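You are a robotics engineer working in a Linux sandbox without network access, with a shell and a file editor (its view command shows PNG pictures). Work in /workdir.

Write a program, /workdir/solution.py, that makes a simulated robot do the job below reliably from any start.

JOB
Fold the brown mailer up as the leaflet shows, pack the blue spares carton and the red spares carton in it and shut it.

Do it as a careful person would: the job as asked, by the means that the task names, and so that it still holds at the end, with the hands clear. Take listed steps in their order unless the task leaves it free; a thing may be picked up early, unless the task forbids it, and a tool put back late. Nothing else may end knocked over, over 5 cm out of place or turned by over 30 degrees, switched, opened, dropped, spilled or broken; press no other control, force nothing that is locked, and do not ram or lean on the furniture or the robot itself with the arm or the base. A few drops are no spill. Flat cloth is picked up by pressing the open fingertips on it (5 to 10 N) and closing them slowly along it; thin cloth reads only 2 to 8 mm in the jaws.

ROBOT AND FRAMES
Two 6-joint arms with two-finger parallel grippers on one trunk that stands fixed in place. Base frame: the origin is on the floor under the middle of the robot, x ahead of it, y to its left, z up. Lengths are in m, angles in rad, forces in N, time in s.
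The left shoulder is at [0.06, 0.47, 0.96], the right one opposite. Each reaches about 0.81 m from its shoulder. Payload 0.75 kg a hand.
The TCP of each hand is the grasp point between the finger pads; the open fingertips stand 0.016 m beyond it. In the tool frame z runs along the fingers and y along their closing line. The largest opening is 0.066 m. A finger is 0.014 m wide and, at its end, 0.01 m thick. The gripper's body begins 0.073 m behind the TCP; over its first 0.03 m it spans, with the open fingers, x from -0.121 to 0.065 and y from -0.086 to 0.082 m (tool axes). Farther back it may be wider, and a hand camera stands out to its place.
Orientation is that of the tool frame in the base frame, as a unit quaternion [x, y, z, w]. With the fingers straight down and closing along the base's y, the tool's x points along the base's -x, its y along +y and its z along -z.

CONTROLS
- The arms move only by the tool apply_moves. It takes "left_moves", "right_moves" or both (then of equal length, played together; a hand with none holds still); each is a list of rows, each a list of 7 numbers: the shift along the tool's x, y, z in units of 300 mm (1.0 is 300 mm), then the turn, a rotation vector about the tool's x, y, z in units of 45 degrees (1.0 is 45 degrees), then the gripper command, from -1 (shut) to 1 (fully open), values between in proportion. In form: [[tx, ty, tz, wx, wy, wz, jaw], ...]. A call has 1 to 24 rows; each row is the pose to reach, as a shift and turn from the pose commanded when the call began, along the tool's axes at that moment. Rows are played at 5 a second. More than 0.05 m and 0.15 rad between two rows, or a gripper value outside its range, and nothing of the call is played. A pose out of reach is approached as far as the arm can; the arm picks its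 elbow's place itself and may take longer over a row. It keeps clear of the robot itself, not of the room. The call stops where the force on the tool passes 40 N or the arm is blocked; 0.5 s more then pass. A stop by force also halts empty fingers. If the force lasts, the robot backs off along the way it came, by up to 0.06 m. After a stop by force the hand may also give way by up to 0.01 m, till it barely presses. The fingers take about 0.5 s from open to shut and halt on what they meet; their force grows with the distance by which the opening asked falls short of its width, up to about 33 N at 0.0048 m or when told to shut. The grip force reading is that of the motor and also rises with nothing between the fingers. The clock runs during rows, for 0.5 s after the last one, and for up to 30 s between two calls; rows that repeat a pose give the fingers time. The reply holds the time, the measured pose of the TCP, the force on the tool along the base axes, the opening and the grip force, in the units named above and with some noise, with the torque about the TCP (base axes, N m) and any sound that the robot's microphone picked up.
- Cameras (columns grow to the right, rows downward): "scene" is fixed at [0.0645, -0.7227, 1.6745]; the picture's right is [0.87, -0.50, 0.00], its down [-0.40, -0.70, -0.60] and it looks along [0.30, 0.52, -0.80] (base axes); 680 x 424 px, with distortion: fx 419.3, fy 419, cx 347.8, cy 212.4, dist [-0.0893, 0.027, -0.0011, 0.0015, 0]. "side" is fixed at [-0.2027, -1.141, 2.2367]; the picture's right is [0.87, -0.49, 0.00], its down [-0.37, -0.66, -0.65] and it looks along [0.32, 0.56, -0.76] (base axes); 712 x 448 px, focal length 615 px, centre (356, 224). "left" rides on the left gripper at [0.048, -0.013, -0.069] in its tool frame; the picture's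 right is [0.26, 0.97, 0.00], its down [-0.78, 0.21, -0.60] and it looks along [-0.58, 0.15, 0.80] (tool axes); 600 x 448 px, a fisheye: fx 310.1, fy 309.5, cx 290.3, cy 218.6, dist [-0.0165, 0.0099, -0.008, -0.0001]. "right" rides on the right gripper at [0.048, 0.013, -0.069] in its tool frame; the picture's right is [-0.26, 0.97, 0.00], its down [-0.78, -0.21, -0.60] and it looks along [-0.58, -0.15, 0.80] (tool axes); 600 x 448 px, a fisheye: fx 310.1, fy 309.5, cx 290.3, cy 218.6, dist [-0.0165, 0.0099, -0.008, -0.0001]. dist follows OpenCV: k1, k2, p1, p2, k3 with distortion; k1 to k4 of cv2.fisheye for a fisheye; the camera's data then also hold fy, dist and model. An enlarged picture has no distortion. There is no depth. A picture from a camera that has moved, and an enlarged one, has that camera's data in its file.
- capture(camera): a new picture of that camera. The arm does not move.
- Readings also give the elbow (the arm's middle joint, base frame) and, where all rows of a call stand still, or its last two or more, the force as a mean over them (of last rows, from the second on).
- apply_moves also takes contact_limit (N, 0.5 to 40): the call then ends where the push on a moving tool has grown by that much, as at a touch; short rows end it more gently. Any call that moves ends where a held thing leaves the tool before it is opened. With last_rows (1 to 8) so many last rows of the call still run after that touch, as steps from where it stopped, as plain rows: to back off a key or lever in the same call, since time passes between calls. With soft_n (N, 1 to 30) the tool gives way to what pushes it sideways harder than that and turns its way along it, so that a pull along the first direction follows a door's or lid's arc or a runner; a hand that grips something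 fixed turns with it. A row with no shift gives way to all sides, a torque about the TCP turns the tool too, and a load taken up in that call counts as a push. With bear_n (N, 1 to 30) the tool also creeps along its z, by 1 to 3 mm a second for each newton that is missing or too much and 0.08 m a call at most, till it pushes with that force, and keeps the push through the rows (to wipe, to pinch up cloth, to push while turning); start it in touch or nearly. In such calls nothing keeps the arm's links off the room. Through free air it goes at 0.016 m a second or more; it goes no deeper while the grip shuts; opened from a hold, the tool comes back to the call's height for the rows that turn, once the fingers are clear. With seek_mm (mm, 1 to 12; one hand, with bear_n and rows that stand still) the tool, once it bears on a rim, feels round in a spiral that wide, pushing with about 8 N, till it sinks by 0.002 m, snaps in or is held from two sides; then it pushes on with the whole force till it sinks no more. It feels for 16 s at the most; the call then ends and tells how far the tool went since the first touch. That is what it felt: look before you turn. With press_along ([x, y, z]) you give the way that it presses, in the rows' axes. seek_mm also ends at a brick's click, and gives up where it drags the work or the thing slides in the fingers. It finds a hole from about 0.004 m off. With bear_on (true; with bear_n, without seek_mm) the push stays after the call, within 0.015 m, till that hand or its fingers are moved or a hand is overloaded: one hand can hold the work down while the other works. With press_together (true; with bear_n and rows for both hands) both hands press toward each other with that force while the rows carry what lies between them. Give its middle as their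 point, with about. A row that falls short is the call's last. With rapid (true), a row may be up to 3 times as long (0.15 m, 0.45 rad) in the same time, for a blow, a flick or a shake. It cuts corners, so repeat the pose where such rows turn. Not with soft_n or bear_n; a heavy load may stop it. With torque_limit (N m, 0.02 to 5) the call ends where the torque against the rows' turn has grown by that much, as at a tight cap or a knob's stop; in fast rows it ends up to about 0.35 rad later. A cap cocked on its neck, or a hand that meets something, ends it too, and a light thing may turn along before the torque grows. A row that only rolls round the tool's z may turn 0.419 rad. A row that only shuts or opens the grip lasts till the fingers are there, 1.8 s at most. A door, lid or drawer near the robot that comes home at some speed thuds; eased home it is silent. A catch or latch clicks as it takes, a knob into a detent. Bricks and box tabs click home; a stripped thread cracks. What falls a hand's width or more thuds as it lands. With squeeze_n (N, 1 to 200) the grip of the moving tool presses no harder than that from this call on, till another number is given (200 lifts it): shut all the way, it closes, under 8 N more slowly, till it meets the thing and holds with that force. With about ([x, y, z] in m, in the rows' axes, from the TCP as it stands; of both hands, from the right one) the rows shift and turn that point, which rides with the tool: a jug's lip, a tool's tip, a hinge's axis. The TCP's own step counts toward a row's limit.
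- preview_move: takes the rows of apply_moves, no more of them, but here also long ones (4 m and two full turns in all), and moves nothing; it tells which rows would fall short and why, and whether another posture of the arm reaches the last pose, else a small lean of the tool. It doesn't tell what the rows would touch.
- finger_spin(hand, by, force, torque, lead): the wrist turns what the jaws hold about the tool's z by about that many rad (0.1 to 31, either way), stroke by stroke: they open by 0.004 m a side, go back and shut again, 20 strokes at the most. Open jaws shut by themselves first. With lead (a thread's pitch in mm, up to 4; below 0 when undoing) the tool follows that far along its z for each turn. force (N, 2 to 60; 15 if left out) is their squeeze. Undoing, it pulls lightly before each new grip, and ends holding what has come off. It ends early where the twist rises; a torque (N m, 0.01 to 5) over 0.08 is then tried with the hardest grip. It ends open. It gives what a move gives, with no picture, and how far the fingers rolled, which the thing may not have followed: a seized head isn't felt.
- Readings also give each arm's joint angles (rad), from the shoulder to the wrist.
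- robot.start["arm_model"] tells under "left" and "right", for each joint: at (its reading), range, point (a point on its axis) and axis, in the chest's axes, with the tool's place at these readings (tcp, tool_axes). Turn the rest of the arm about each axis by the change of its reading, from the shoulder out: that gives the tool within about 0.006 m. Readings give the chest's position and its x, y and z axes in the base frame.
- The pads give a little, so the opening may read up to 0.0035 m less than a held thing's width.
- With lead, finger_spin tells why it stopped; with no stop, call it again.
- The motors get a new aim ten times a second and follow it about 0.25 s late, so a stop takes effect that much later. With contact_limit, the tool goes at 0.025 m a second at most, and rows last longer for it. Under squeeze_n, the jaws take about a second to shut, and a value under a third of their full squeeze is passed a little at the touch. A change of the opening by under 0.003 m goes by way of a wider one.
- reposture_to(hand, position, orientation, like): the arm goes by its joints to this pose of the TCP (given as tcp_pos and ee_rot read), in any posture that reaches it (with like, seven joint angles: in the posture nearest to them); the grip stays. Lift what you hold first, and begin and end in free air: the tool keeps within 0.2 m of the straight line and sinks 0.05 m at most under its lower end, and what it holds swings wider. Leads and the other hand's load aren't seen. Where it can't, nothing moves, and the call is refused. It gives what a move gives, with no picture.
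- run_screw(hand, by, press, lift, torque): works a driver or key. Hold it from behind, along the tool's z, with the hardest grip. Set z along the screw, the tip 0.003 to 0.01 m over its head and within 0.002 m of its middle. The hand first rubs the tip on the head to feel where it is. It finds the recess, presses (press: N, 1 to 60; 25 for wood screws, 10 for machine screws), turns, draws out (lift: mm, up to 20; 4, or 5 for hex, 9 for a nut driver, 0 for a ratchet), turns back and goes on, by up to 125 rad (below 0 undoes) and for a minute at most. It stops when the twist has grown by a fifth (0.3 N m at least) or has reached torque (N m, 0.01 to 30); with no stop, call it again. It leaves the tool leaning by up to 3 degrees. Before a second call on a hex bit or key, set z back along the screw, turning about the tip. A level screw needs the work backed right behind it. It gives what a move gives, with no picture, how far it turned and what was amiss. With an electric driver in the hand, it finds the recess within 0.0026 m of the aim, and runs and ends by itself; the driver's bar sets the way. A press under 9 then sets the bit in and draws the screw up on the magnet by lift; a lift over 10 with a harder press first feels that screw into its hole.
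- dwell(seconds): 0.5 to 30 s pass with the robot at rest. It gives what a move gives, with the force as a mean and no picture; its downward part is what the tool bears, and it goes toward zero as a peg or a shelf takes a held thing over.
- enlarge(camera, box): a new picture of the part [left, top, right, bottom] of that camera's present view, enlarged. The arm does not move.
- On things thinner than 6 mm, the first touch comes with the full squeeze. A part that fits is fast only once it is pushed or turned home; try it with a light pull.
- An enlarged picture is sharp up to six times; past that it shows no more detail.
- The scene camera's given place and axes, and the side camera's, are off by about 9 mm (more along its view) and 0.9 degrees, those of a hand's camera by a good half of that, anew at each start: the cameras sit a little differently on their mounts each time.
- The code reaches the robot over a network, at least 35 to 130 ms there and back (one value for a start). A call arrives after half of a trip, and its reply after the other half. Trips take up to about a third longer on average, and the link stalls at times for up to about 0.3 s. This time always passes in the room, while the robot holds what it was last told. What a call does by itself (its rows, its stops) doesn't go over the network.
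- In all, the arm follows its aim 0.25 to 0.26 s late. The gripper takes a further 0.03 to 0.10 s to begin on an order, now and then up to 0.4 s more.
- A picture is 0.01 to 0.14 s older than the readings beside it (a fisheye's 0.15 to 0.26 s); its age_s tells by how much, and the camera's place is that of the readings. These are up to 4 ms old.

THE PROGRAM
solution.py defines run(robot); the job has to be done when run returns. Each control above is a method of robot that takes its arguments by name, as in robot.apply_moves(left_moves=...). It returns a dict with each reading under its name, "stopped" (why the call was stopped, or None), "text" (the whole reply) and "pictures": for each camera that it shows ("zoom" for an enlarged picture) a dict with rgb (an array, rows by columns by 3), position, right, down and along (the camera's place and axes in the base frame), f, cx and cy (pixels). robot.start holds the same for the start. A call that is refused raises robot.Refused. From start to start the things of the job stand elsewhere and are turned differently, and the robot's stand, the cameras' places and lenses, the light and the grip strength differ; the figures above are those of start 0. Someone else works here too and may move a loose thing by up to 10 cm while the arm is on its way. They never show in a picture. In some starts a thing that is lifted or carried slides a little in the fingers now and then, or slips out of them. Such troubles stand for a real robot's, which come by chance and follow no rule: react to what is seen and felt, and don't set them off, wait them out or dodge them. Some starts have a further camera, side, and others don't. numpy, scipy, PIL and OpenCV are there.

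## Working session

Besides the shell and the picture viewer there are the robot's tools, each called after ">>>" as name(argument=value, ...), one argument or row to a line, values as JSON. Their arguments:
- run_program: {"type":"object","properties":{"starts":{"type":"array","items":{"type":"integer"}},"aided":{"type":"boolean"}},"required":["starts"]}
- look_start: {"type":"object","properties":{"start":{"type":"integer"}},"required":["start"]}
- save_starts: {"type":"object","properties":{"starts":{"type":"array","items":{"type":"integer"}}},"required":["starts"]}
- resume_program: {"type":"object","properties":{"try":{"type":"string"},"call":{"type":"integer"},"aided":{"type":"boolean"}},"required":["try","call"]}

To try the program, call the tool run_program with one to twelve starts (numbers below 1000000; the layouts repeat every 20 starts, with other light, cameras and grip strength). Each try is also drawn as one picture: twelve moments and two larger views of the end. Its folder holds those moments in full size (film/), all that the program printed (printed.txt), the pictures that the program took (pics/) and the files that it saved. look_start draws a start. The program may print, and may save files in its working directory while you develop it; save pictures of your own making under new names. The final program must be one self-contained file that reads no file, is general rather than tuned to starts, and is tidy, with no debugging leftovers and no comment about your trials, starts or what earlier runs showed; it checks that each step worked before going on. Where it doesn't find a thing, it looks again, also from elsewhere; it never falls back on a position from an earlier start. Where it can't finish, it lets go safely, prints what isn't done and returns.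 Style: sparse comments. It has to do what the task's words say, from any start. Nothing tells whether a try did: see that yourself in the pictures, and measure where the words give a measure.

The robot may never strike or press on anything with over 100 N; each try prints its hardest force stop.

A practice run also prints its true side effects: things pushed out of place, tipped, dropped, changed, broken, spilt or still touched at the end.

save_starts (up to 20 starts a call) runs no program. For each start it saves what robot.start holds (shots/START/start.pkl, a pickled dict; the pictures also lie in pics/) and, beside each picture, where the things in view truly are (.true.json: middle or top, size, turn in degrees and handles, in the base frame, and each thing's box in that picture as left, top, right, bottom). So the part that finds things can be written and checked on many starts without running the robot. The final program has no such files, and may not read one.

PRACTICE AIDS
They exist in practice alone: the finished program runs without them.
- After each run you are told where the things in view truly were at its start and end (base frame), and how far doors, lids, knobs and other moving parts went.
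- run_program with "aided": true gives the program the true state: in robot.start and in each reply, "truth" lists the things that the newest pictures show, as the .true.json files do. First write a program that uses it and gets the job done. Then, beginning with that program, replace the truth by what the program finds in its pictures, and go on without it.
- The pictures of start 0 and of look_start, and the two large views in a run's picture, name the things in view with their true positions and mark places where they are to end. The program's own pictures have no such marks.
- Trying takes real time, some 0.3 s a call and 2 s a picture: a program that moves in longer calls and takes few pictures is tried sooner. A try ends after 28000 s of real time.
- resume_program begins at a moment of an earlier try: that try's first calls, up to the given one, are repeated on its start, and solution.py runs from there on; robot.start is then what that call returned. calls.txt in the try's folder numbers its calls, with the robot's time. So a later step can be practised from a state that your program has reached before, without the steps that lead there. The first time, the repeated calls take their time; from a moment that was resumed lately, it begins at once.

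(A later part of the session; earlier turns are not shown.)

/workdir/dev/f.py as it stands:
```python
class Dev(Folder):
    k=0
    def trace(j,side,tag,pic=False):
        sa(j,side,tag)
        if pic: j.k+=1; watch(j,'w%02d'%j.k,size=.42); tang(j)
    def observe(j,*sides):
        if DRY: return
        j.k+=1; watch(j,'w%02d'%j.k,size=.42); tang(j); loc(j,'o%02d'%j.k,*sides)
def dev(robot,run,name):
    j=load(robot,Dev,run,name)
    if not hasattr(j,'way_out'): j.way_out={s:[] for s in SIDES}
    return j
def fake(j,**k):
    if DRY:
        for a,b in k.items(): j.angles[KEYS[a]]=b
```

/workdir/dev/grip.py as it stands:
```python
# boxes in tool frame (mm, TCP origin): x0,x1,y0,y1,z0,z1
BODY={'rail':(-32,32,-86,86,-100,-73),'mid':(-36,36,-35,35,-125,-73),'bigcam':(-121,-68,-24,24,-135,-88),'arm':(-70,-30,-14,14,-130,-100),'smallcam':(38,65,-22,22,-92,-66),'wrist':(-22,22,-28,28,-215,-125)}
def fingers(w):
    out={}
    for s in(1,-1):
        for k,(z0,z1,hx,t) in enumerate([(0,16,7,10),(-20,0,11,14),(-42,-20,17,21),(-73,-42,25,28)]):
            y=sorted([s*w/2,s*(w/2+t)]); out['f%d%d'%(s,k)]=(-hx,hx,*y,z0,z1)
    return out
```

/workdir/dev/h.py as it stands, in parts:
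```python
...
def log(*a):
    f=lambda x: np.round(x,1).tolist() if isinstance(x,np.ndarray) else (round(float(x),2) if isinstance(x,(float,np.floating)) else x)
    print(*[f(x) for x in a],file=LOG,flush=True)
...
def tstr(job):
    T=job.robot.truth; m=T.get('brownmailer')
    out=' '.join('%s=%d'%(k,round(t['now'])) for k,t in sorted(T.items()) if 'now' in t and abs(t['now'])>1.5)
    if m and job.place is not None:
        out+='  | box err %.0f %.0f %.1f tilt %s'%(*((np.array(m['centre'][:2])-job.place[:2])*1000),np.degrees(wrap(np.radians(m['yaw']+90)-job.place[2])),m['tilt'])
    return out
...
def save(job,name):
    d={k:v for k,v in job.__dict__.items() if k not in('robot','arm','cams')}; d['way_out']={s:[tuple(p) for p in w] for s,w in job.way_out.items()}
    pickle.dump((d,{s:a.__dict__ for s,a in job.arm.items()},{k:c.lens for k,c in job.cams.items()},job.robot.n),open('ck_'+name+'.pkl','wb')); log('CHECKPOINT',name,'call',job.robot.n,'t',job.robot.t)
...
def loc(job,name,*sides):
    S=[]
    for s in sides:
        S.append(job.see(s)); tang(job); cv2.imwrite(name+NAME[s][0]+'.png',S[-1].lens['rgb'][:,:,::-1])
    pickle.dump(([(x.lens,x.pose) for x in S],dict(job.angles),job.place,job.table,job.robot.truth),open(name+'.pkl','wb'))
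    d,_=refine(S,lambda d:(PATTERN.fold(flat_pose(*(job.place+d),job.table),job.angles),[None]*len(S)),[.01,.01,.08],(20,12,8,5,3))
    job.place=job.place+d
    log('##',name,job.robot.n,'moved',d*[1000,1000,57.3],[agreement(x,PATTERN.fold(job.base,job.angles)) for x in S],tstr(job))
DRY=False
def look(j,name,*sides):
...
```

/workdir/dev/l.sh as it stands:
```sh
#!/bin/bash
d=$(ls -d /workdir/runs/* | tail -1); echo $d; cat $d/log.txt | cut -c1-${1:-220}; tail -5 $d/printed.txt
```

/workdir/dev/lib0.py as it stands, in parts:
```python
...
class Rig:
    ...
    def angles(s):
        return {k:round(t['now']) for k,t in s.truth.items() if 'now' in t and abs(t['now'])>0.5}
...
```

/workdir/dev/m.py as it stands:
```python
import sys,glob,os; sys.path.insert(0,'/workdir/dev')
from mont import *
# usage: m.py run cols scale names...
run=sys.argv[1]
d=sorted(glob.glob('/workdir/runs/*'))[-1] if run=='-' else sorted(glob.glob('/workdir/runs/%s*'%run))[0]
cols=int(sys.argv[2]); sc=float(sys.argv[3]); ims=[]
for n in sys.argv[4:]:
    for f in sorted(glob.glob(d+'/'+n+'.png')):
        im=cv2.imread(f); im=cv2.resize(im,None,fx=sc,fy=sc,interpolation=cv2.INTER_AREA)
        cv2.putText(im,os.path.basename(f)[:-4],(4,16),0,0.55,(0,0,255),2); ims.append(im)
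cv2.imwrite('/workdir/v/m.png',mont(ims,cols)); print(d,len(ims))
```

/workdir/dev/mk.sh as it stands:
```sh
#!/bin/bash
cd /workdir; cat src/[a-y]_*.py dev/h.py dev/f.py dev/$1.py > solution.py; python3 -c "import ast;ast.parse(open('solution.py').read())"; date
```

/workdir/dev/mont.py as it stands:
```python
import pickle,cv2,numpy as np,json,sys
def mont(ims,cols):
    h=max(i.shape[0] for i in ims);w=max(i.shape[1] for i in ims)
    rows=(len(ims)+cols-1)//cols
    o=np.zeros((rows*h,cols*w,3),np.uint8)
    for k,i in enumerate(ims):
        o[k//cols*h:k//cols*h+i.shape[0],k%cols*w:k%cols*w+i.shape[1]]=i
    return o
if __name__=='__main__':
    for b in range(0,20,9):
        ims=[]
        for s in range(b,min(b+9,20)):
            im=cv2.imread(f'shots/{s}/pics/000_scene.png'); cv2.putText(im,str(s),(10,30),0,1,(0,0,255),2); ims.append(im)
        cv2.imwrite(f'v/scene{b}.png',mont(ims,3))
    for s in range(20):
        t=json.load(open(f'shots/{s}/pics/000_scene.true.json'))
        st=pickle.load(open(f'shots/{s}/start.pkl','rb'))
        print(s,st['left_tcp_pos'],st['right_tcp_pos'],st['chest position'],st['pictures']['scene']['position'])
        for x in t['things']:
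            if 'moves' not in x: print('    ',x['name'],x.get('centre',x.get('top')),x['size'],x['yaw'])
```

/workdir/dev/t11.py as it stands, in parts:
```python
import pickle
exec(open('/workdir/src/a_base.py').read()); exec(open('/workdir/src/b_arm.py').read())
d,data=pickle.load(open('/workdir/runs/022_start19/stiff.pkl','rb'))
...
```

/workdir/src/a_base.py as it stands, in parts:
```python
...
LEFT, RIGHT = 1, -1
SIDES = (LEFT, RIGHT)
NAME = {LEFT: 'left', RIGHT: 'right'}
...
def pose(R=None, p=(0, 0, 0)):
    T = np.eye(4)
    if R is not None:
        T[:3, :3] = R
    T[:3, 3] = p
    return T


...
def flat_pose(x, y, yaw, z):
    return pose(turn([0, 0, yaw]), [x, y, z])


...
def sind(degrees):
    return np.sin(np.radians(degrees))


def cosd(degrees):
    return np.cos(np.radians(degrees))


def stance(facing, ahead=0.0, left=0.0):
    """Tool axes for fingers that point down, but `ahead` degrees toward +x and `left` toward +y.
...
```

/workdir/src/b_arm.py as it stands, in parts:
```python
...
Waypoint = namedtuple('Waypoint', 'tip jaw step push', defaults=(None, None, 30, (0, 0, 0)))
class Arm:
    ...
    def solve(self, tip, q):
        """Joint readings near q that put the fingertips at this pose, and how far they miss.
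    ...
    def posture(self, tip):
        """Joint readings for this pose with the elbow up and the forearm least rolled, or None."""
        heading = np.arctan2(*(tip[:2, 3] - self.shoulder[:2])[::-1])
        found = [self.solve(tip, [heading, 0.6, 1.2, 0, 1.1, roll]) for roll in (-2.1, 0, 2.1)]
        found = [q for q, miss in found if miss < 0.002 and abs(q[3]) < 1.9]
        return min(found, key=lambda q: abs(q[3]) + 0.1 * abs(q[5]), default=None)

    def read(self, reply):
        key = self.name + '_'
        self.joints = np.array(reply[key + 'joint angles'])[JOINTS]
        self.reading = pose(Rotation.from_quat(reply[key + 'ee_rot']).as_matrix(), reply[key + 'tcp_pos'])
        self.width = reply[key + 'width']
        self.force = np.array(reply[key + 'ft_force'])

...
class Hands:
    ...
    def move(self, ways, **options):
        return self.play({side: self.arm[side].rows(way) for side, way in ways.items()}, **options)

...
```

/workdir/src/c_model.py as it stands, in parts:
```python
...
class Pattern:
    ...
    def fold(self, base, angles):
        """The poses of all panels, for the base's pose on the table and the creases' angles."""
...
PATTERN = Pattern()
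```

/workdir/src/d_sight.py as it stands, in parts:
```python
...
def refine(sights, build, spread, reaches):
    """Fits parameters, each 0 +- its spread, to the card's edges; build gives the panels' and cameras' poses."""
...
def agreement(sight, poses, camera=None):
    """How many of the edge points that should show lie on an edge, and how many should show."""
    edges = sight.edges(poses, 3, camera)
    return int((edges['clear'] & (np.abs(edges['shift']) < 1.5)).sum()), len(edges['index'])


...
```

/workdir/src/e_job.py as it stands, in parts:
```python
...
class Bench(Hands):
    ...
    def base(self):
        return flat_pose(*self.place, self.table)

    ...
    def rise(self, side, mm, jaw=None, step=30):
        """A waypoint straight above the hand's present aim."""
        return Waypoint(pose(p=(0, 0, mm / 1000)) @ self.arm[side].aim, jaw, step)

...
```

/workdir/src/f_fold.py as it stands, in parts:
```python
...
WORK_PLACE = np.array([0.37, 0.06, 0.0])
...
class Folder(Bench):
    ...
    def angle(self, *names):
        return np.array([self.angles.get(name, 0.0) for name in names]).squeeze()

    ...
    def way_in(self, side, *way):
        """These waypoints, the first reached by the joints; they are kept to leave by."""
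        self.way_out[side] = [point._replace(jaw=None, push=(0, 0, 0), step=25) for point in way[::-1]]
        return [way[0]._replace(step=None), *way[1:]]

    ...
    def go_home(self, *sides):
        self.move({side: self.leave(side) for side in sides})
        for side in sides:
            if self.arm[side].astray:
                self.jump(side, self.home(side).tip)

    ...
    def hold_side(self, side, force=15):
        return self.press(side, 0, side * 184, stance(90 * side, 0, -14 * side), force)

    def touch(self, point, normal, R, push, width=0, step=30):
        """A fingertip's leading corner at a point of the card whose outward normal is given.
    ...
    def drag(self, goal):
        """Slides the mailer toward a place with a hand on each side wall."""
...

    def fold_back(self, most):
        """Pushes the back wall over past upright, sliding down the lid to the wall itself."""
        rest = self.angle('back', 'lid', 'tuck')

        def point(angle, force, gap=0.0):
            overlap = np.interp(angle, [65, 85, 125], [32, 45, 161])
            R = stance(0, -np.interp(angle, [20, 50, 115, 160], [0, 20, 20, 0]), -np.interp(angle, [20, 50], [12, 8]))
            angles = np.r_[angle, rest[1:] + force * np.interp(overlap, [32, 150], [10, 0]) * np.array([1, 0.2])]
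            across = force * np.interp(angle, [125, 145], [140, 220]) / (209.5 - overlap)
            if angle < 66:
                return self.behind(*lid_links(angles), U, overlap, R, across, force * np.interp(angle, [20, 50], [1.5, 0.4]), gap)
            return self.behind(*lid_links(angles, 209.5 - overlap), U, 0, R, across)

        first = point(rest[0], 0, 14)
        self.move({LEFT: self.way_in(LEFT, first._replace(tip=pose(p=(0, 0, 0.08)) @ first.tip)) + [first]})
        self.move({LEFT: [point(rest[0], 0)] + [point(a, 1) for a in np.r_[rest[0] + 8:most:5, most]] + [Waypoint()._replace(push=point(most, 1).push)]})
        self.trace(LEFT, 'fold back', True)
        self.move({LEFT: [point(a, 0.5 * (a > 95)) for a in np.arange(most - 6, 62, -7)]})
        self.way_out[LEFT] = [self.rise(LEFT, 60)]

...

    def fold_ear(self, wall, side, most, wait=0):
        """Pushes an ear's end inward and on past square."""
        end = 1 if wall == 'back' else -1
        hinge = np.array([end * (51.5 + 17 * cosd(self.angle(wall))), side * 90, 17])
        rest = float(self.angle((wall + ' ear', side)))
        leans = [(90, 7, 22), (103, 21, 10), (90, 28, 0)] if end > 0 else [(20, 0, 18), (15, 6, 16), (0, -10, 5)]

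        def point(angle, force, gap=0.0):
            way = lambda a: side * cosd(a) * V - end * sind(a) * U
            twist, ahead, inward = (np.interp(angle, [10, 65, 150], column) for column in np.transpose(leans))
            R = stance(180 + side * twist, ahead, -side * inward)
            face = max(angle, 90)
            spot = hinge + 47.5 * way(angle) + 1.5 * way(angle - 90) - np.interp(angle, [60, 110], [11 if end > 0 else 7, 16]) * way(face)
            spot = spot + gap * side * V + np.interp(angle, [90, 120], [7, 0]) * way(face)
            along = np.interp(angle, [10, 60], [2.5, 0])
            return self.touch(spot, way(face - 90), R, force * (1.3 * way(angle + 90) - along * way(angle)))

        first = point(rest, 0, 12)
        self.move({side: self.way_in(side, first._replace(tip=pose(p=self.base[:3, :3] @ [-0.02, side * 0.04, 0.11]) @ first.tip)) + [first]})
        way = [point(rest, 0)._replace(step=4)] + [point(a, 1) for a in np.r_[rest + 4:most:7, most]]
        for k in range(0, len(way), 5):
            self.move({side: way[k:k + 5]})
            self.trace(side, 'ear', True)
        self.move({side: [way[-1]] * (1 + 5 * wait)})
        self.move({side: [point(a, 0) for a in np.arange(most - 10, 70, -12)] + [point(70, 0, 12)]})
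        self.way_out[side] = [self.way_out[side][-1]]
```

View /workdir/v/m.png

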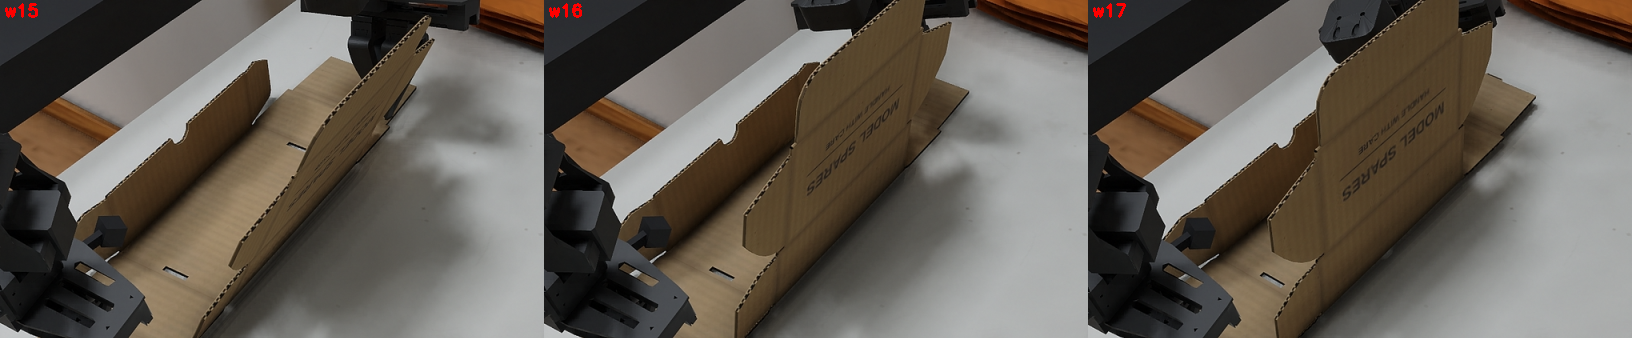

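```bash
cd /workdir
python3 - <<'E'
s=open('src/f_fold.py').read()
old=s[s.index("    def fold_ear"):]
new='''    def from_side(self, side, first):
        """Brings a nearly level finger in from beside the mailer."""
        shifted = lambda v, z: first._replace(tip=pose(p=self.base[:3, :3] @ [0, side * v, z]) @ first.tip)
        self.move({side: self.way_in(side, shifted(0.05, 0.1), shifted(0.04, 0.01)) + [first._replace(step=12)]})

    def fold_ear(self, wall, side, most, wait=0):
        """Pushes an ear round past square; the wall gives way a little, first forward and then back."""
        end, R = 1 if wall == 'back' else -1, stance(-90 * side, 0, -58 * side)
        stands, rest = self.angle(wall, (wall + ' ear', side))

        def point(angle, force, gap=0.0):
            tilt = stands + force * np.interp(angle, [rest, rest + 25, 80, 130], [0, min(10, 90 - stands), 0, -15])
            up, out = end * cosd(tilt) * U + sind(tilt) * Z, end * sind(tilt) * U - cosd(tilt) * Z
            way = lambda a: side * cosd(a) * V - sind(a) * out
            spot = np.array([end * 51.5, side * 90, 1.5]) + 26 * up + 31 * way(angle) + (1.5 + gap) * way(angle - 90)
            return self.touch(spot, way(angle - 90), R, 1.5 * force * way(angle + 90))

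        self.from_side(side, point(rest, 0, 12))
        way = [point(rest, 0)._replace(step=4)] + [point(a, 1) for a in np.r_[rest + 4:most:8, most]]
        for k in range(0, len(way), 8):
            self.move({side: way[k:k + 8]})
            self.trace(side, 'ear', True)
        self.move({side: [way[-1]] * (1 + 5 * wait)})
        self.move({side: [point(a, 0.5 * (a > 110)) for a in np.arange(most - 10, 80, -10)] + [point(85, 0, 20)]})
        self.way_out[side] = [self.rise(side, 110)._replace(tip=pose(p=self.base[:3, :3] @ [0, side * 0.04, 0.1]) @ self.arm[side].aim)]

    def right_wall(self, wall, side):
        """Pushes a wall that leans out upright again."""
        end, R = 1 if wall == 'back' else -1, stance(-90 * side, 0, -58 * side)

        def point(angle, force, gap=0.0):
            way = lambda a: end * cosd(a) * U + sind(a) * Z
            spot = np.array([end * 51.5, side * 78, 1.5]) + 40 * way(angle) + (4 + gap) * way(angle - 90)
            return self.touch(spot, way(angle - 90), R, force * way(angle + 90))

        stands = float(self.angle(wall))
        self.from_side(side, point(stands, 0, 12))
        self.move({side: [point(a, 1.0)._replace(step=4) for a in (stands, 96, 96, 96)]})
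        self.trace(side, 'right', True)
        self.move({side: [point(80, 0)._replace(step=3), point(75, 0, 8)]})
'''
s=s.replace(old,new)
s=s.replace("def fold_back(self, most):","def fold_back(self, most, wait=0):")
s=s.replace("across = force * np.interp(angle, [125, 145], [140, 220]) / (209.5 - overlap)","across = force * np.interp(angle, [125, 155], [140, 360]) / (209.5 - overlap)")
s=s.replace("[point(a, 1) for a in np.r_[rest[0] + 8:most:5, most]] + [Waypoint()._replace(push=point(most, 1).push)]})","[point(a, 1) for a in np.r_[rest[0] + 8:most:5, [most] * (2 + 5 * wait)]]})")
open('src/f_fold.py','w').write(s)
s=open('dev/f.py').read()
s=s.replace("loc(j,'o%02d'%j.k,*sides)","loc(j,'o%02d'%j.k,*sides)")
open('dev/f.py','w').write(s)
s=open('dev/h.py').read()
old=s[s.index("    d,_=refine(S,lambda d:"):s.index("DRY=False")]
new='''    free=[n for n in ('back',) if job.angles.get(n,0)>5 and 'B' not in job.robot.truth]; best=None
    for b in ((0,-12,12) if free else (0,)):
        A=lambda x:{**job.angles,**{n:job.angles[n]+b+a for n,a in zip(free,x[3:])}}
        build=lambda x:(PATTERN.fold(flat_pose(*(job.place+x[:3]),job.table),A(x)),[None]*len(S))
        d,_=refine(S,build,[.01,.01,.08]+[8]*len(free),(20,12,8,5,3)); g=[agreement(x,build(d)[0]) for x in S]
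        if best is None or sum(a for a,_ in g)>best[0]: best=(sum(a for a,_ in g),d,A(d),g)
    _,d,job.angles,g=best; d=d[:3]; job.place=job.place+d
    log('##',name,job.robot.n,'moved',d*[1000,1000,57.3],g,'back',job.angles.get('back',0.),tstr(job))
'''
open('dev/h.py','w').write(s.replace(old,new))
E
cat > dev/x5.py <<'E'
def run(robot):
    j=dev(robot,'048','front')
    j.fold_back(155,6*(not DRY)); j.go_home(LEFT,RIGHT); j.angles['back']=85; j.observe(*SIDES); save(j,'back')
    j.drag(WORK_PLACE); j.observe(*SIDES); save(j,'work')
    for side in SIDES:
        j.move({-side:j.hold_side(-side)})
        for wall in('back','front'):
            j.fold_ear(wall,side,158,3*(not DRY)); fake(j,**{NAME[side][0]+wall[0].upper()+'E':88}); j.go_home(side);  j.observe(side)
        if side==RIGHT:
            save(j,'ears')
            for wall in('back','front'):
                j.right_wall(wall,side); j.go_home(side);  j.observe(side)
        j.go_home(-side)
    j.observe(*SIDES); save(j,'up')
E
dev/mk.sh x5 && python3 dev/dry.py | grep -v '^38' | cut -c1-150
```

```text
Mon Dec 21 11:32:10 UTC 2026
18 hh195 | l ->[270,-2,57] q3>30 q4 0..10 q5>67 q6 -32..37 body(41,rail,tuck) fing(10,f-12,tuck) z123 x0.99
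29 hh65 | l ->[15,-6,24] q3>31 q4 7..22 q5>47 q6 36..55 body(43,rail,tuck) fing(-6,f-10,tuck) z98 x0.33
14 hh66 | l ->[141,-1,158] q3>41 q4 9..22 q5>49 q6 42..53 body(47,bigcam,lid) fing(21,f10,base) z100 x0.34
37 hh154 | l ->[0,184,6] q3>123 q4 0..30 q5>18 q6 -31..121 body(38,smallcam,l.wing) fing(1,f-10,l.inner) z79 x0.22 | r ->[0,-184,6] q3>46 q4 0..15 q5>
11 hh280 | l ->[30,118,6] q3>119 q4 24..30 q5>19 q6 94..106 body(-15,rail,l.wing) fing(-4,f-12,l.back ear) z78 x0.22 | r ->[-106,-224,6] q3>60 q4 15..
10 hh281 | l ->[0,184,141] q3>113 q4 15..24 q5>32 q6 94..106 body(38,smallcam,l.wing) fing(1,f-10,l.inner) z78 x0.28 | r ->[0,-184,141] q3>96 q4 12..1
30 hh154 | l ->[-20,200,175] q3>109 q4 0..15 q5>54 q6 -58..106 body(72,rail,tuck) fing(44,f-10,l.wing) z212 x0.99 | r ->[-20,-200,175] q3>89 q4 0..12 
19 hh271 | l ->[76,123,24] q3>105 q4 6..83 q5>57 q6 -147..-65 body(19,smallcam,l.inner) fing(6,f-11,l.back ear) z12 x0.36
10 hh261 | l ->[38,114,23] q3>106 q4 83..89 q5>56 q6 -153..-147 body(9,smallcam,l.inner) fing(-7,f11,l.back ear) z10 x0.32
 8 hh228 | l ->[22,81,28] q3>114 q4 89..94 q5>53 q6 -154..-152 body(4,mid,l.wing) fing(-1,f12,l.back ear) z11 x0.30
 6 hh207 | l ->[39,60,33] q3>109 q4 92..93 q5>52 q6 -151..-147 body(-12,mid,l.wing) fing(-11,f13,l.wing) z17 x0.31
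 1 hh207 | l ->[39,60,33] q3>109 q4 92..92 q5>52 q6 -147..-147 body(-12,mid,l.wing) fing(-11,f13,l.wing) z21 x0.32
 8 hh215 | l ->[29,118,24] q3>111 q4 90..95 q5>52 q6 -155..-150 body(-7,mid,l.wing) fing(-6,f13,l.back ear) z12 x0.30
19 hh264 | l ->[-20,200,175] q3>109 q4 0..90 q5>56 q6 -154..-58 body(11,smallcam,l.inner) fing(14,f10,l.wing) z12 x0.31
21 hh265 | l ->[-82,116,29] q3>111 q4 6..108 q5>56 q6 -173..-65 body(20,smallcam,l.inner) fing(2,f11,l.front ear) z17 x0.20
10 hh266 | l ->[-43,119,22] q3>130 q4 101..107 q5>56 q6 -172..-167 body(11,smallcam,l.inner) fing(-6,f10,l.front ear) z10 x0.21
 8 hh235 | l ->[-18,88,26] q3>123 q4 100..101 q5>53 q6 -167..-160 body(8,smallcam,l.inner) fing(6,f-11,l.front ear) z10 x0.25
 7 hh207 | l ->[-38,61,32] q3>123 q4 101..106 q5>51 q6 -160..-160 body(0,rail,l.wing) fing(-5,f-12,l.front ear) z16 x0.25
 1 hh207 | l ->[-38,61,32] q3>124 q4 106..106 q5>51 q6 -160..-160 body(8,rail,l.wing) fing(-5,f-12,l.front ear) z20 x0.25
 8 hh215 | l ->[-28,118,23] q3>122 q4 99..104 q5>52 q6 -165..-160 body(-2,rail,l.wing) fing(3,f-12,front) z11 x0.26
20 hh264 | l ->[-20,200,175] q3>109 q4 0..99 q5>55 q6 -165..-58 body(9,smallcam,l.inner) fing(14,f-10,l.outer) z11 x0.26
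20 hh270 | r ->[76,-123,24] q3>90 q4 6..89 q5>46 q6 -132..-45 body(20,smallcam,r.inner) fing(6,f11,r.back ear) z13 x0.36
10 hh261 | r ->[38,-114,23] q3>94 q4 89..96 q5>45 q6 -136..-130 body(10,smallcam,r.inner) fing(-7,f-11,r.back ear) z11 x0.32
 8 hh228 | r ->[22,-81,28] q3>99 q4 96..99 q5>42 q6 -135..-133 body(3,mid,r.wing) fing(-1,f-12,r.back ear) z12 x0.30
 6 hh207 | r ->[39,-60,33] q3>92 q4 94..97 q5>41 q6 -132..-127 body(-13,mid,r.wing) fing(-12,f-13,r.wing) z18 x0.31
 1 hh207 | r ->[39,-60,33] q3>92 q4 94..94 q5>41 q6 -127..-127 body(-13,mid,r.wing) fing(-12,f-13,r.wing) z22 x0.32
 8 hh214 | r ->[29,-118,24] q3>95 q4 96..100 q5>41 q6 -137..-130 body(-8,mid,r.wing) fing(-6,f-13,r.back ear) z13 x0.30
20 hh264 | r ->[-20,-200,175] q3>89 q4 0..97 q5>45 q6 -137..-39 body(12,smallcam,r.inner) fing(13,f-10,r.wing) z13 x0.31
26 hh265 | r ->[-82,-116,29] q3>91 q4 -73..-3 q5>1 q6 -35..38 body(22,smallcam,r.inner) fing(3,f-11,r.front ear) z16 x0.20
10 hh266 | r ->[-43,-119,22] q3>118 q4 -62..-55 q5>45 q6 20..24 body(11,smallcam,r.inner) fing(-6,f-10,r.front ear) z9 x0.20
 8 hh235 | r ->[-18,-88,26] q3>109 q4 -67..-62 q5>42 q6 25..32 body(7,smallcam,r.inner) fing(6,f11,r.front ear) z9 x0.24
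 7 hh207 | r ->[-38,-61,32] q3>109 q4 -66..-63 q5>40 q6 32..33 body(3,rail,r.wing) fing(-6,f12,r.front ear) z14 x0.24
 1 hh207 | r ->[-38,-61,32] q3>109 q4 -63..-63 q5>40 q6 33..33 body(12,rail,r.wing) fing(-6,f12,r.front ear) z19 x0.24
 8 hh215 | r ->[-28,-118,23] q3>108 q4 -67..-64 q5>41 q6 27..33 body(1,rail,r.wing) fing(1,f13,r.front ear) z10 x0.25
26 hh264 | r ->[-20,-200,175] q3>89 q4 -81..0 q5>2 q6 -39..44 body(9,smallcam,r.inner) fing(14,f-10,r.outer) z10 x0.25
19 hh229 | r ->[80,-80,37] q3>86 q4 7..86 q5>44 q6 -125..-45 body(3,mid,r.wing) fing(-6,f13,r.wing) z27 x0.36
 8 hh220 | r ->[60,-76,45] q3>87 q4 87..89 q5>43 q6 -123..-122 body(-1,mid,r.wing) fing(-8,f13,r.wing) z27 x0.35
 6 hh222 | r ->[82,-81,32] q3>85 q4 86..89 q5>43 q6 -123..-122 body(0,mid,r.wing) fing(-8,f13,r.wing) z21 x0.35
20 hh232 | r ->[-20,-200,175] q3>85 q4 0..86 q5>44 q6 -125..-39 body(4,mid,r.wing) fing(-2,f13,r.wing) z21 x0.36
26 hh228 | r ->[-79,-79,39] q3>91 q4 -73..-3 q5>2 q6 -34..43 body(26,smallcam,r.inner) fing(9,f-11,front) z26 x0.20
 8 hh221 | r ->[-60,-76,45] q3>115 q4 -59..-55 q5>40 q6 26..29 body(25,smallcam,r.inner) fing(-5,f-10,front) z26 x0.21
 6 hh222 | r ->[-82,-81,32] q3>116 q4 -59..-53 q5>41 q6 23..28 body(21,smallcam,r.inner) fing(-4,f-11,front) z19 x0.20
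27 hh232 | r ->[-20,-200,175] q3>89 q4 -73..0 q5>2 q6 -39..43 body(22,smallcam,r.inner) fing(13,f-11,r.front ear) z19 x0.20
```

```bash
cd /workdir && python3 - <<'E'
s=open('src/f_fold.py').read()
s=s.replace("""        end, R = 1 if wall == 'back' else -1, stance(-90 * side, 0, -58 * side)
        stands, rest""","""        end = 1 if wall == 'back' else -1
        stands, rest""")
s=s.replace("""            return self.touch(spot, way(angle - 90), R, 1.5""","""            R = stance(-side * (86 + 4 * end), end * np.interp(angle, [80, 140], [0, 10]), -54 * side)
            return self.touch(spot, way(angle - 90), R, 1.5""")
s=s.replace("end, R = 1 if wall == 'back' else -1, stance(-90 * side, 0, -58 * side)","end, R = 1 if wall == 'back' else -1, stance(-85 * side, 0, -58 * side)")
s=s.replace("side * 78, 1.5]) + 40 * way(angle)","side * 82, 1.5]) + 34 * way(angle)")
open('src/f_fold.py','w').write(s)
s=open('src/b_arm.py').read()
s=s.replace("if miss < 0.002 and abs(q[3]) < 1.9]","if miss < 0.002 and abs(q[3]) < 2.3 and q[4] > 0]")
s=s.replace("""found = [self.solve(tip, [heading, 0.6, 1.2, 0, 1.1, roll]) for roll in (-2.1, 0, 2.1)]""","""found = [self.solve(tip, [heading, 0.6, 1.2, 0, 1.1, roll]) for roll in (-2.1, 0, 2.1)] + [self.solve(tip, self.q)]""")
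open('src/b_arm.py','w').write(s)
E
dev/mk.sh x5 && python3 dev/dry.py | grep -v '^38' | cut -c1-150 | tail -36
```

```text
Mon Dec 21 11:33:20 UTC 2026
18 hh271 | l ->[76,123,24] q3>105 q4 6..79 q5>54 q6 -143..-65 body(24,smallcam,l.inner) fing(6,f-11,l.back ear) z20 x0.36
10 hh261 | l ->[38,114,23] q3>106 q4 80..86 q5>52 q6 -148..-143 body(16,smallcam,l.inner) fing(-8,f11,l.back ear) z18 x0.32
 8 hh228 | l ->[23,81,28] q3>114 q4 86..99 q5>46 q6 -158..-148 body(2,rail,l.wing) fing(0,f12,l.back ear) z19 x0.30
 6 hh205 | l ->[39,59,32] q3>115 q4 101..105 q5>43 q6 -162..-159 body(-14,rail,l.wing) fing(-3,f13,l.wing) z21 x0.30
 1 hh205 | l ->[39,59,32] q3>115 q4 104..104 q5>43 q6 -159..-159 body(-14,rail,l.wing) fing(-3,f13,l.wing) z25 x0.31
 8 hh214 | l ->[29,118,24] q3>116 q4 88..106 q5>44 q6 -163..-151 body(-8,rail,l.wing) fing(0,f13,l.back ear) z18 x0.29
18 hh264 | l ->[-20,200,175] q3>109 q4 0..88 q5>51 q6 -151..-58 body(18,smallcam,l.inner) fing(15,f10,l.wing) z20 x0.31
20 hh269 | l ->[-82,118,26] q3>112 q4 6..107 q5>51 q6 -162..-64 body(29,smallcam,l.inner) fing(2,f11,l.front ear) z19 x0.20
10 hh265 | l ->[-44,118,23] q3>131 q4 99..106 q5>51 q6 -161..-155 body(17,smallcam,l.inner) fing(-6,f-10,l.front ear) z17 x0.20
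 8 hh235 | l ->[-19,89,25] q3>121 q4 91..99 q5>50 q6 -154..-142 body(15,smallcam,l.inner) fing(6,f-10,l.front ear) z17 x0.24
 7 hh205 | l ->[-37,59,32] q3>117 q4 87..90 q5>51 q6 -140..-132 body(-8,rail,l.wing) fing(0,f-12,l.front ear) z19 x0.26
 1 hh205 | l ->[-37,59,32] q3>117 q4 88..88 q5>52 q6 -132..-132 body(-8,rail,l.wing) fing(0,f-12,l.front ear) z24 x0.26
 8 hh212 | l ->[-25,118,23] q3>117 q4 86..95 q5>50 q6 -150..-132 body(-3,rail,l.wing) fing(4,f11,l.back ear) z15 x0.26
18 hh264 | l ->[-20,200,175] q3>109 q4 0..94 q5>51 q6 -150..-58 body(16,smallcam,l.inner) fing(14,f10,l.outer) z17 x0.26
19 hh271 | r ->[76,-123,24] q3>90 q4 7..83 q5>43 q6 -127..-46 body(25,smallcam,r.inner) fing(6,f11,r.back ear) z20 x0.36
10 hh261 | r ->[38,-114,23] q3>93 q4 84..90 q5>41 q6 -129..-124 body(18,smallcam,r.inner) fing(-8,f-11,r.back ear) z19 x0.32
 8 hh228 | r ->[23,-81,28] q3>99 q4 91..102 q5>34 q6 -137..-129 body(1,rail,r.wing) fing(0,f-12,r.back ear) z20 x0.30
 6 hh205 | r ->[39,-59,32] q3>97 q4 103..106 q5>30 q6 -142..-137 body(-14,rail,r.wing) fing(-3,f-13,r.wing) z22 x0.30
 1 hh205 | r ->[39,-59,32] q3>97 q4 103..103 q5>30 q6 -137..-137 body(-14,rail,r.wing) fing(-3,f-13,r.wing) z26 x0.31
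 8 hh213 | r ->[29,-118,24] q3>99 q4 93..108 q5>31 q6 -143..-131 body(-9,rail,r.wing) fing(0,f-13,r.back ear) z19 x0.29
19 hh264 | r ->[-20,-200,175] q3>89 q4 0..93 q5>40 q6 -133..-39 body(19,smallcam,r.inner) fing(13,f-10,r.wing) z21 x0.31
22 hh268 | r ->[-82,-118,26] q3>92 q4 7..116 q5>38 q6 -145..-45 body(30,smallcam,r.inner) fing(2,f-11,r.front ear) z20 x0.20
10 hh265 | r ->[-44,-118,23] q3>116 q4 107..115 q5>39 q6 -142..-137 body(18,smallcam,r.inner) fing(-6,f-10,r.front ear) z17 x0.20
 8 hh235 | r ->[-19,-89,25] q3>105 q4 95..107 q5>38 q6 -136..-122 body(16,rail,r.wing) fing(6,f10,r.front ear) z18 x0.24
 7 hh205 | r ->[-37,-59,32] q3>99 q4 89..94 q5>41 q6 -119..-110 body(-9,rail,r.wing) fing(0,f12,r.front ear) z19 x0.26
 1 hh205 | r ->[-37,-59,32] q3>99 q4 89..89 q5>42 q6 -110..-110 body(-9,rail,r.wing) fing(0,f12,r.front ear) z24 x0.26
 8 hh212 | r ->[-25,-118,23] q3>99 q4 89..102 q5>39 q6 -132..-111 body(-3,rail,r.wing) fing(4,f-11,r.back ear) z15 x0.26
20 hh263 | r ->[-20,-200,175] q3>89 q4 0..102 q5>40 q6 -132..-39 body(17,smallcam,r.inner) fing(14,f-10,r.outer) z18 x0.26
19 hh231 | r ->[79,-82,34] q3>86 q4 7..87 q5>44 q6 -121..-45 body(4,mid,r.wing) fing(-4,f-10,r.wing) z21 x0.36
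 8 hh224 | r ->[61,-80,40] q3>87 q4 87..89 q5>43 q6 -119..-118 body(2,mid,r.wing) fing(-6,f12,r.wing) z22 x0.34
 6 hh226 | r ->[80,-85,27] q3>86 q4 87..89 q5>43 q6 -119..-118 body(3,mid,r.wing) fing(-6,f13,r.wing) z14 x0.35
20 hh236 | r ->[-20,-200,175] q3>86 q4 0..87 q5>44 q6 -121..-39 body(6,bigcam,r.wing) fing(1,f-10,r.wing) z14 x0.36
23 hh234 | r ->[-79,-84,31] q3>91 q4 7..119 q5>39 q6 -149..-45 body(21,smallcam,r.inner) fing(8,f-11,front) z19 x0.21
 7 hh228 | r ->[-61,-82,36] q3>115 q4 115..118 q5>40 q6 -145..-142 body(17,smallcam,r.inner) fing(-5,f-10,front) z19 x0.21
 6 hh229 | r ->[-81,-85,26] q3>115 q4 115..121 q5>40 q6 -147..-142 body(16,smallcam,r.inner) fing(-3,f-10,front) z14 x0.20
24 hh237 | r ->[-20,-200,175] q3>89 q4 0..121 q5>39 q6 -149..-39 body(19,smallcam,r.inner) fing(11,f-11,r.front ear) z14 x0.20
```

```bash
cd /workdir && sed -i 's/end \* np.interp(angle, \[80, 140\], \[0, 10\])/end * np.interp(angle, [80, 140], [0, 6])/' src/f_fold.py && dev/mk.sh x5 && python3 dev/dry.py | tail -1 | cut -c1-100
```

```text
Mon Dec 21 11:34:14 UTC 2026
38 hh157 | l ->[-20,200,175] q3>109 q4 0..24 q5>32 q6 -58..101 body(38,smallcam,l.wing) fing(1,f-10,
```

>>> resume_program(
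  try="048_start19",
  call=97,
  aided=true,
)

```text
start 19: the program ran to its end; ended at 423 s after 93 calls; force stops 0; side effects: none; picture: runs/050_start19/film.png
truly, at the start (base frame, m): brown mailer middle [0.351, 0.015, 0.741], turned -65.0 degrees; blue spares carton middle [0.625, -0.107, 0.748], turned 157.0 degrees; brown mailer inside top [0.354, 0.017, 0.743], turned -65.0 degrees; red spares carton middle [0.524, -0.144, 0.748], turned -38.0 degrees; brown mailer right inner wall middle [0.429, -0.154, 0.741], turned to -0.0 degrees (shut 90.0, open 0.0); brown mailer right wall top middle [0.416, -0.126, 0.741], turned to -0.0 degrees (shut 90.0, open 0.0); brown mailer right outer wall middle [0.402, -0.096, 0.741], turned to -0.0 degrees (shut 90.0, open 0.0); brown mailer right front ear middle [0.326, -0.12, 0.741], turned to -0.0 degrees (shut 90.0, open 0.0); fifth rib middle [0.459, -0.373, 0.762], turned 0.0 degrees; third rib middle [0.491, -0.369, 0.762], turned 0.0 degrees; brown mailer left outer wall middle [0.3, 0.126, 0.741], turned to -0.0 degrees (shut 90.0, open 0.0); brown mailer right back ear middle [0.47, -0.054, 0.741], turned to 0.0 degrees (shut 90.0, open 0.0); brown mailer left wall top middle [0.286, 0.156, 0.741], turned to -0.0 degrees (shut 90.0, open 0.0); brown mailer left back ear middle [0.376, 0.15, 0.741], turned to 0.0 degrees (shut 90.0, open 0.0); brown mailer left inner wall middle [0.273, 0.184, 0.741], turned to -0.0 degrees (shut 90.0, open 0.0); seventh rib middle [0.523, -0.377, 0.762], turned 0.0 degrees
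truly, at the end (base frame, m): brown mailer middle [0.386, 0.064, 0.741], turned -82.0 degrees; blue spares carton middle [0.625, -0.107, 0.748], turned 157.0 degrees; brown mailer inside top [0.39, 0.065, 0.743], turned -82.0 degrees; red spares carton middle [0.524, -0.144, 0.748], turned -38.0 degrees; brown mailer right lid wing middle [0.452, -0.031, 0.85], turned to 1.4 degrees (shut 90.0, open 0.0); brown mailer left lid wing middle [0.423, 0.173, 0.85], turned to 0.0 degrees (shut 90.0, open 0.0); brown mailer right front ear middle [0.367, -0.042, 0.77], turned to 55.0 degrees (shut 90.0, open 0.0); brown mailer right inner wall middle [0.412, -0.12, 0.742], turned to 0.0 degrees (shut 90.0, open 0.0); brown mailer left front ear middle [0.338, 0.161, 0.77], turned to 54.9 degrees (shut 90.0, open 0.0); brown mailer left inner wall middle [0.361, 0.249, 0.742], turned to 0.3 degrees (shut 90.0, open 0.0); brown mailer right wall top middle [0.408, -0.089, 0.742], turned to -0.1 degrees (shut 90.0, open 0.0); brown mailer left wall top middle [0.365, 0.217, 0.742], turned to -0.3 degrees (shut 90.0, open 0.0); brown mailer left back ear middle [0.406, 0.171, 0.77], turned to 54.7 degrees (shut 90.0, open 0.0); brown mailer right back ear middle [0.429, -0.02, 0.77], turned to 90.5 degrees (shut 90.0, open 0.0); brown mailer right outer wall middle [0.404, -0.057, 0.742], turned to 0.0 degrees (shut 90.0, open 0.0); brown mailer left outer wall middle [0.369, 0.185, 0.742], turned to 0.0 degrees (shut 90.0, open 0.0)
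truly, parts that move: brown mailer right inner wall turns from 90 (shut) to 0 (open) degrees: -0 at the start, -0 to 0.8 on the way, 0 at the end; brown mailer right wall top turns from 90 (shut) to 0 (open) degrees: -0 at the start, -0.8 to -0 on the way, -0.1 at the end; brown mailer right outer wall turns from 90 (shut) to 0 (open) degrees: -0 at the start, -0.7 to 2.2 on the way, 0 at the end; brown mailer right front ear turns from 90 (shut) to 0 (open) degrees: -0 at the start, -27.9 to 95.5 on the way, 55 at the end; brown mailer left outer wall turns from 90 (shut) to 0 (open) degrees: -0 at the start, -2 to 1.3 on the way, 0 at the end; brown mailer right back ear turns from 90 (shut) to 0 (open) degrees: 0 at the start, -26.4 to 158.2 on the way, 90.5 at the end; brown mailer left wall top turns from 90 (shut) to 0 (open) degrees: -0 at the start, -0.6 to 1.1 on the way, -0.3 at the end; brown mailer left back ear turns from 90 (shut) to 0 (open) degrees: 0 at the start, -26.4 to 95.5 on the way, 54.7 at the end
```

```bash
cd /workdir && dev/l.sh 190 | grep -v '^## w'; python3 dev/m.py - 6 0.4 'w*'
```

```text
/workdir/runs/050_start19
   fold back l [10.3, -9.2, 33.9] e [-4.8, -3.5, 10.0] w 0.1 B=147 F=87 Lid=6 lBE=-26 rBE=-26 rFE=-13  | box err -4 2 0.4 tilt 0
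## o13 108 moved [-2.0, -0.9, 0.8] [(271, 382), (258, 358)] back 85.74 lBE=-11 lFE=-13 rBE=-11 rFE=-13  | box err -4 2 0.6 tilt 0
CHECKPOINT back call 108 t 243.7
## o14 117 moved [8.2, 8.2, 3.9] [(237, 346), (235, 324)] back 79.52 lBE=-11 lFE=-13 rFE=-13  | box err -3 2 0.1 tilt 0
CHECKPOINT work call 117 t 267.0
   ear l [46.4, 120.5, 23.6] e [2.9, 2.0, 0.2] w 0.0 lBE=20 lFE=-13 rBE=-11 rFE=-13  | box err -5 3 1.1 tilt 0
   ear l [32.8, 94.5, 30.8] e [9.8, 7.0, 1.1] w 0.0 B=93 lBE=95 lFE=-13 lO=-2 rBE=-11 rFE=-13 rO=2  | box err -6 3 1.1 tilt 2
   ear l [65.5, 86.1, 28.6] e [23.8, 27.5, -5.0] w 0.0 B=93 lBE=96 lFE=-13 lO=-2 rBE=-11 rFE=-13 rO=2  | box err 18 -0 -4.9 tilt 2
## o18 131 moved [1.0, -3.8, 0.6] [(210, 346)] back 87.0 B=87 F=86 lFE=-13 rBE=-11 rFE=-13  | box err -4 3 0.5 tilt 0
   ear l [-43.5, 120.2, 22.8] e [0.1, 1.9, -0.6] w 0.1 F=93 lBE=55 lFE=33 rBE=-11 rFE=-13  | box err -4 3 0.5 tilt 0
   ear l [-23.5, 94.1, 22.6] e [-4.4, 5.1, -3.3] w 0.1 F=93 lBE=55 lFE=96 rBE=-11 rFE=-13  | box err -3 3 0.5 tilt 0
   ear l [-29.7, 80.1, 22.3] e [8.0, 21.2, -10.5] w 0.1 F=93 lBE=55 lFE=96 rBE=-11 rFE=-13  | box err -3 -10 2.5 tilt 0
## o22 143 moved [4.4, -12.3, 1.5] [(235, 353)] back 86.0 B=86 F=87 lFE=55 rBE=-11 rFE=-13  | box err -4 3 0.1 tilt 0
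   ear r [42.2, -116.2, 25.0] e [0.2, 2.3, 2.5] w 0.3 lBE=55 lFE=55 rBE=29 rFE=-13  | box err -6 8 0.1 tilt 0
   ear r [21.2, -88.5, 28.5] e [2.0, -1.1, 1.4] w 0.3 B=92 lBE=55 lFE=55 rBE=91 rFE=-13  | box err -6 8 0.1 tilt 1
   ear r [42.7, -66.9, 29.0] e [4.1, -7.0, -2.6] w 0.3 B=68 lBE=55 lFE=55 rBE=158 rFE=-13  | box err -6 8 0.1 tilt 0
## o26 159 moved [-0.7, 6.2, -0.6] [(208, 294)] back 69.1 B=69 F=87 lBE=55 lFE=55 rFE=-13  | box err -5 2 0.7 tilt 0
   ear r [-42.5, -120.3, 23.3] e [1.0, -2.0, 0.0] w 0.3 F=93 lBE=55 lFE=55 rBE=90 rFE=33  | box err -4 2 0.7 tilt 0
   ear r [-20.9, -92.9, 22.8] e [-2.2, -4.0, -2.8] w 0.3 F=93 lBE=55 lFE=55 rBE=90 rFE=96  | box err -1 3 1.7 tilt 0
   ear r [-15.8, -90.0, 22.2] e [21.5, -31.0, -10.4] w 0.3 F=93 lBE=55 lFE=55 rBE=90 rFE=96  | box err 2 7 2.7 tilt 0
## o30 171 moved [7.4, 5.8, 1.8] [(183, 265)] back 69.1 B=69 F=85 lBE=55 lFE=55 rFE=55  | box err -4 1 0.9 tilt 0
CHECKPOINT ears call 171 t 384.5
   right r [61.2, -80.5, 39.2] e [-0.1, -1.0, -0.5] w 0.0 B=92 lBE=55 lFE=55 rBE=90 rFE=55  | box err -4 1 0.9 tilt 2
## o32 178 moved [-0.9, -1.0, -0.1] [(207, 353)] back 87.3 B=87 F=85 lBE=55 lFE=55 rFE=55  | box err -4 2 1.0 tilt 0
   right r [-59.2, -84.6, 35.3] e [1.7, -3.1, -1.2] w 0.0 F=93 lBE=55 lFE=55 rBE=90 rFE=55  | box err -3 2 1.0 tilt 1
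## o34 185 moved [1.5, 0.5, 0.3] [(192, 305)] back 87.3 B=87 F=87 lBE=55 lFE=55 rFE=55  | box err -4 1 0.7 tilt 0
## o35 190 moved [-0.9, -1.8, 0.3] [(240, 346), (229, 314)] back 86.75 lBE=55 lFE=55 rBE=90 rFE=55  | box err -4 2 0.5 tilt 0
CHECKPOINT up call 190 t 422.2
/workdir/runs/050_start19 24
```

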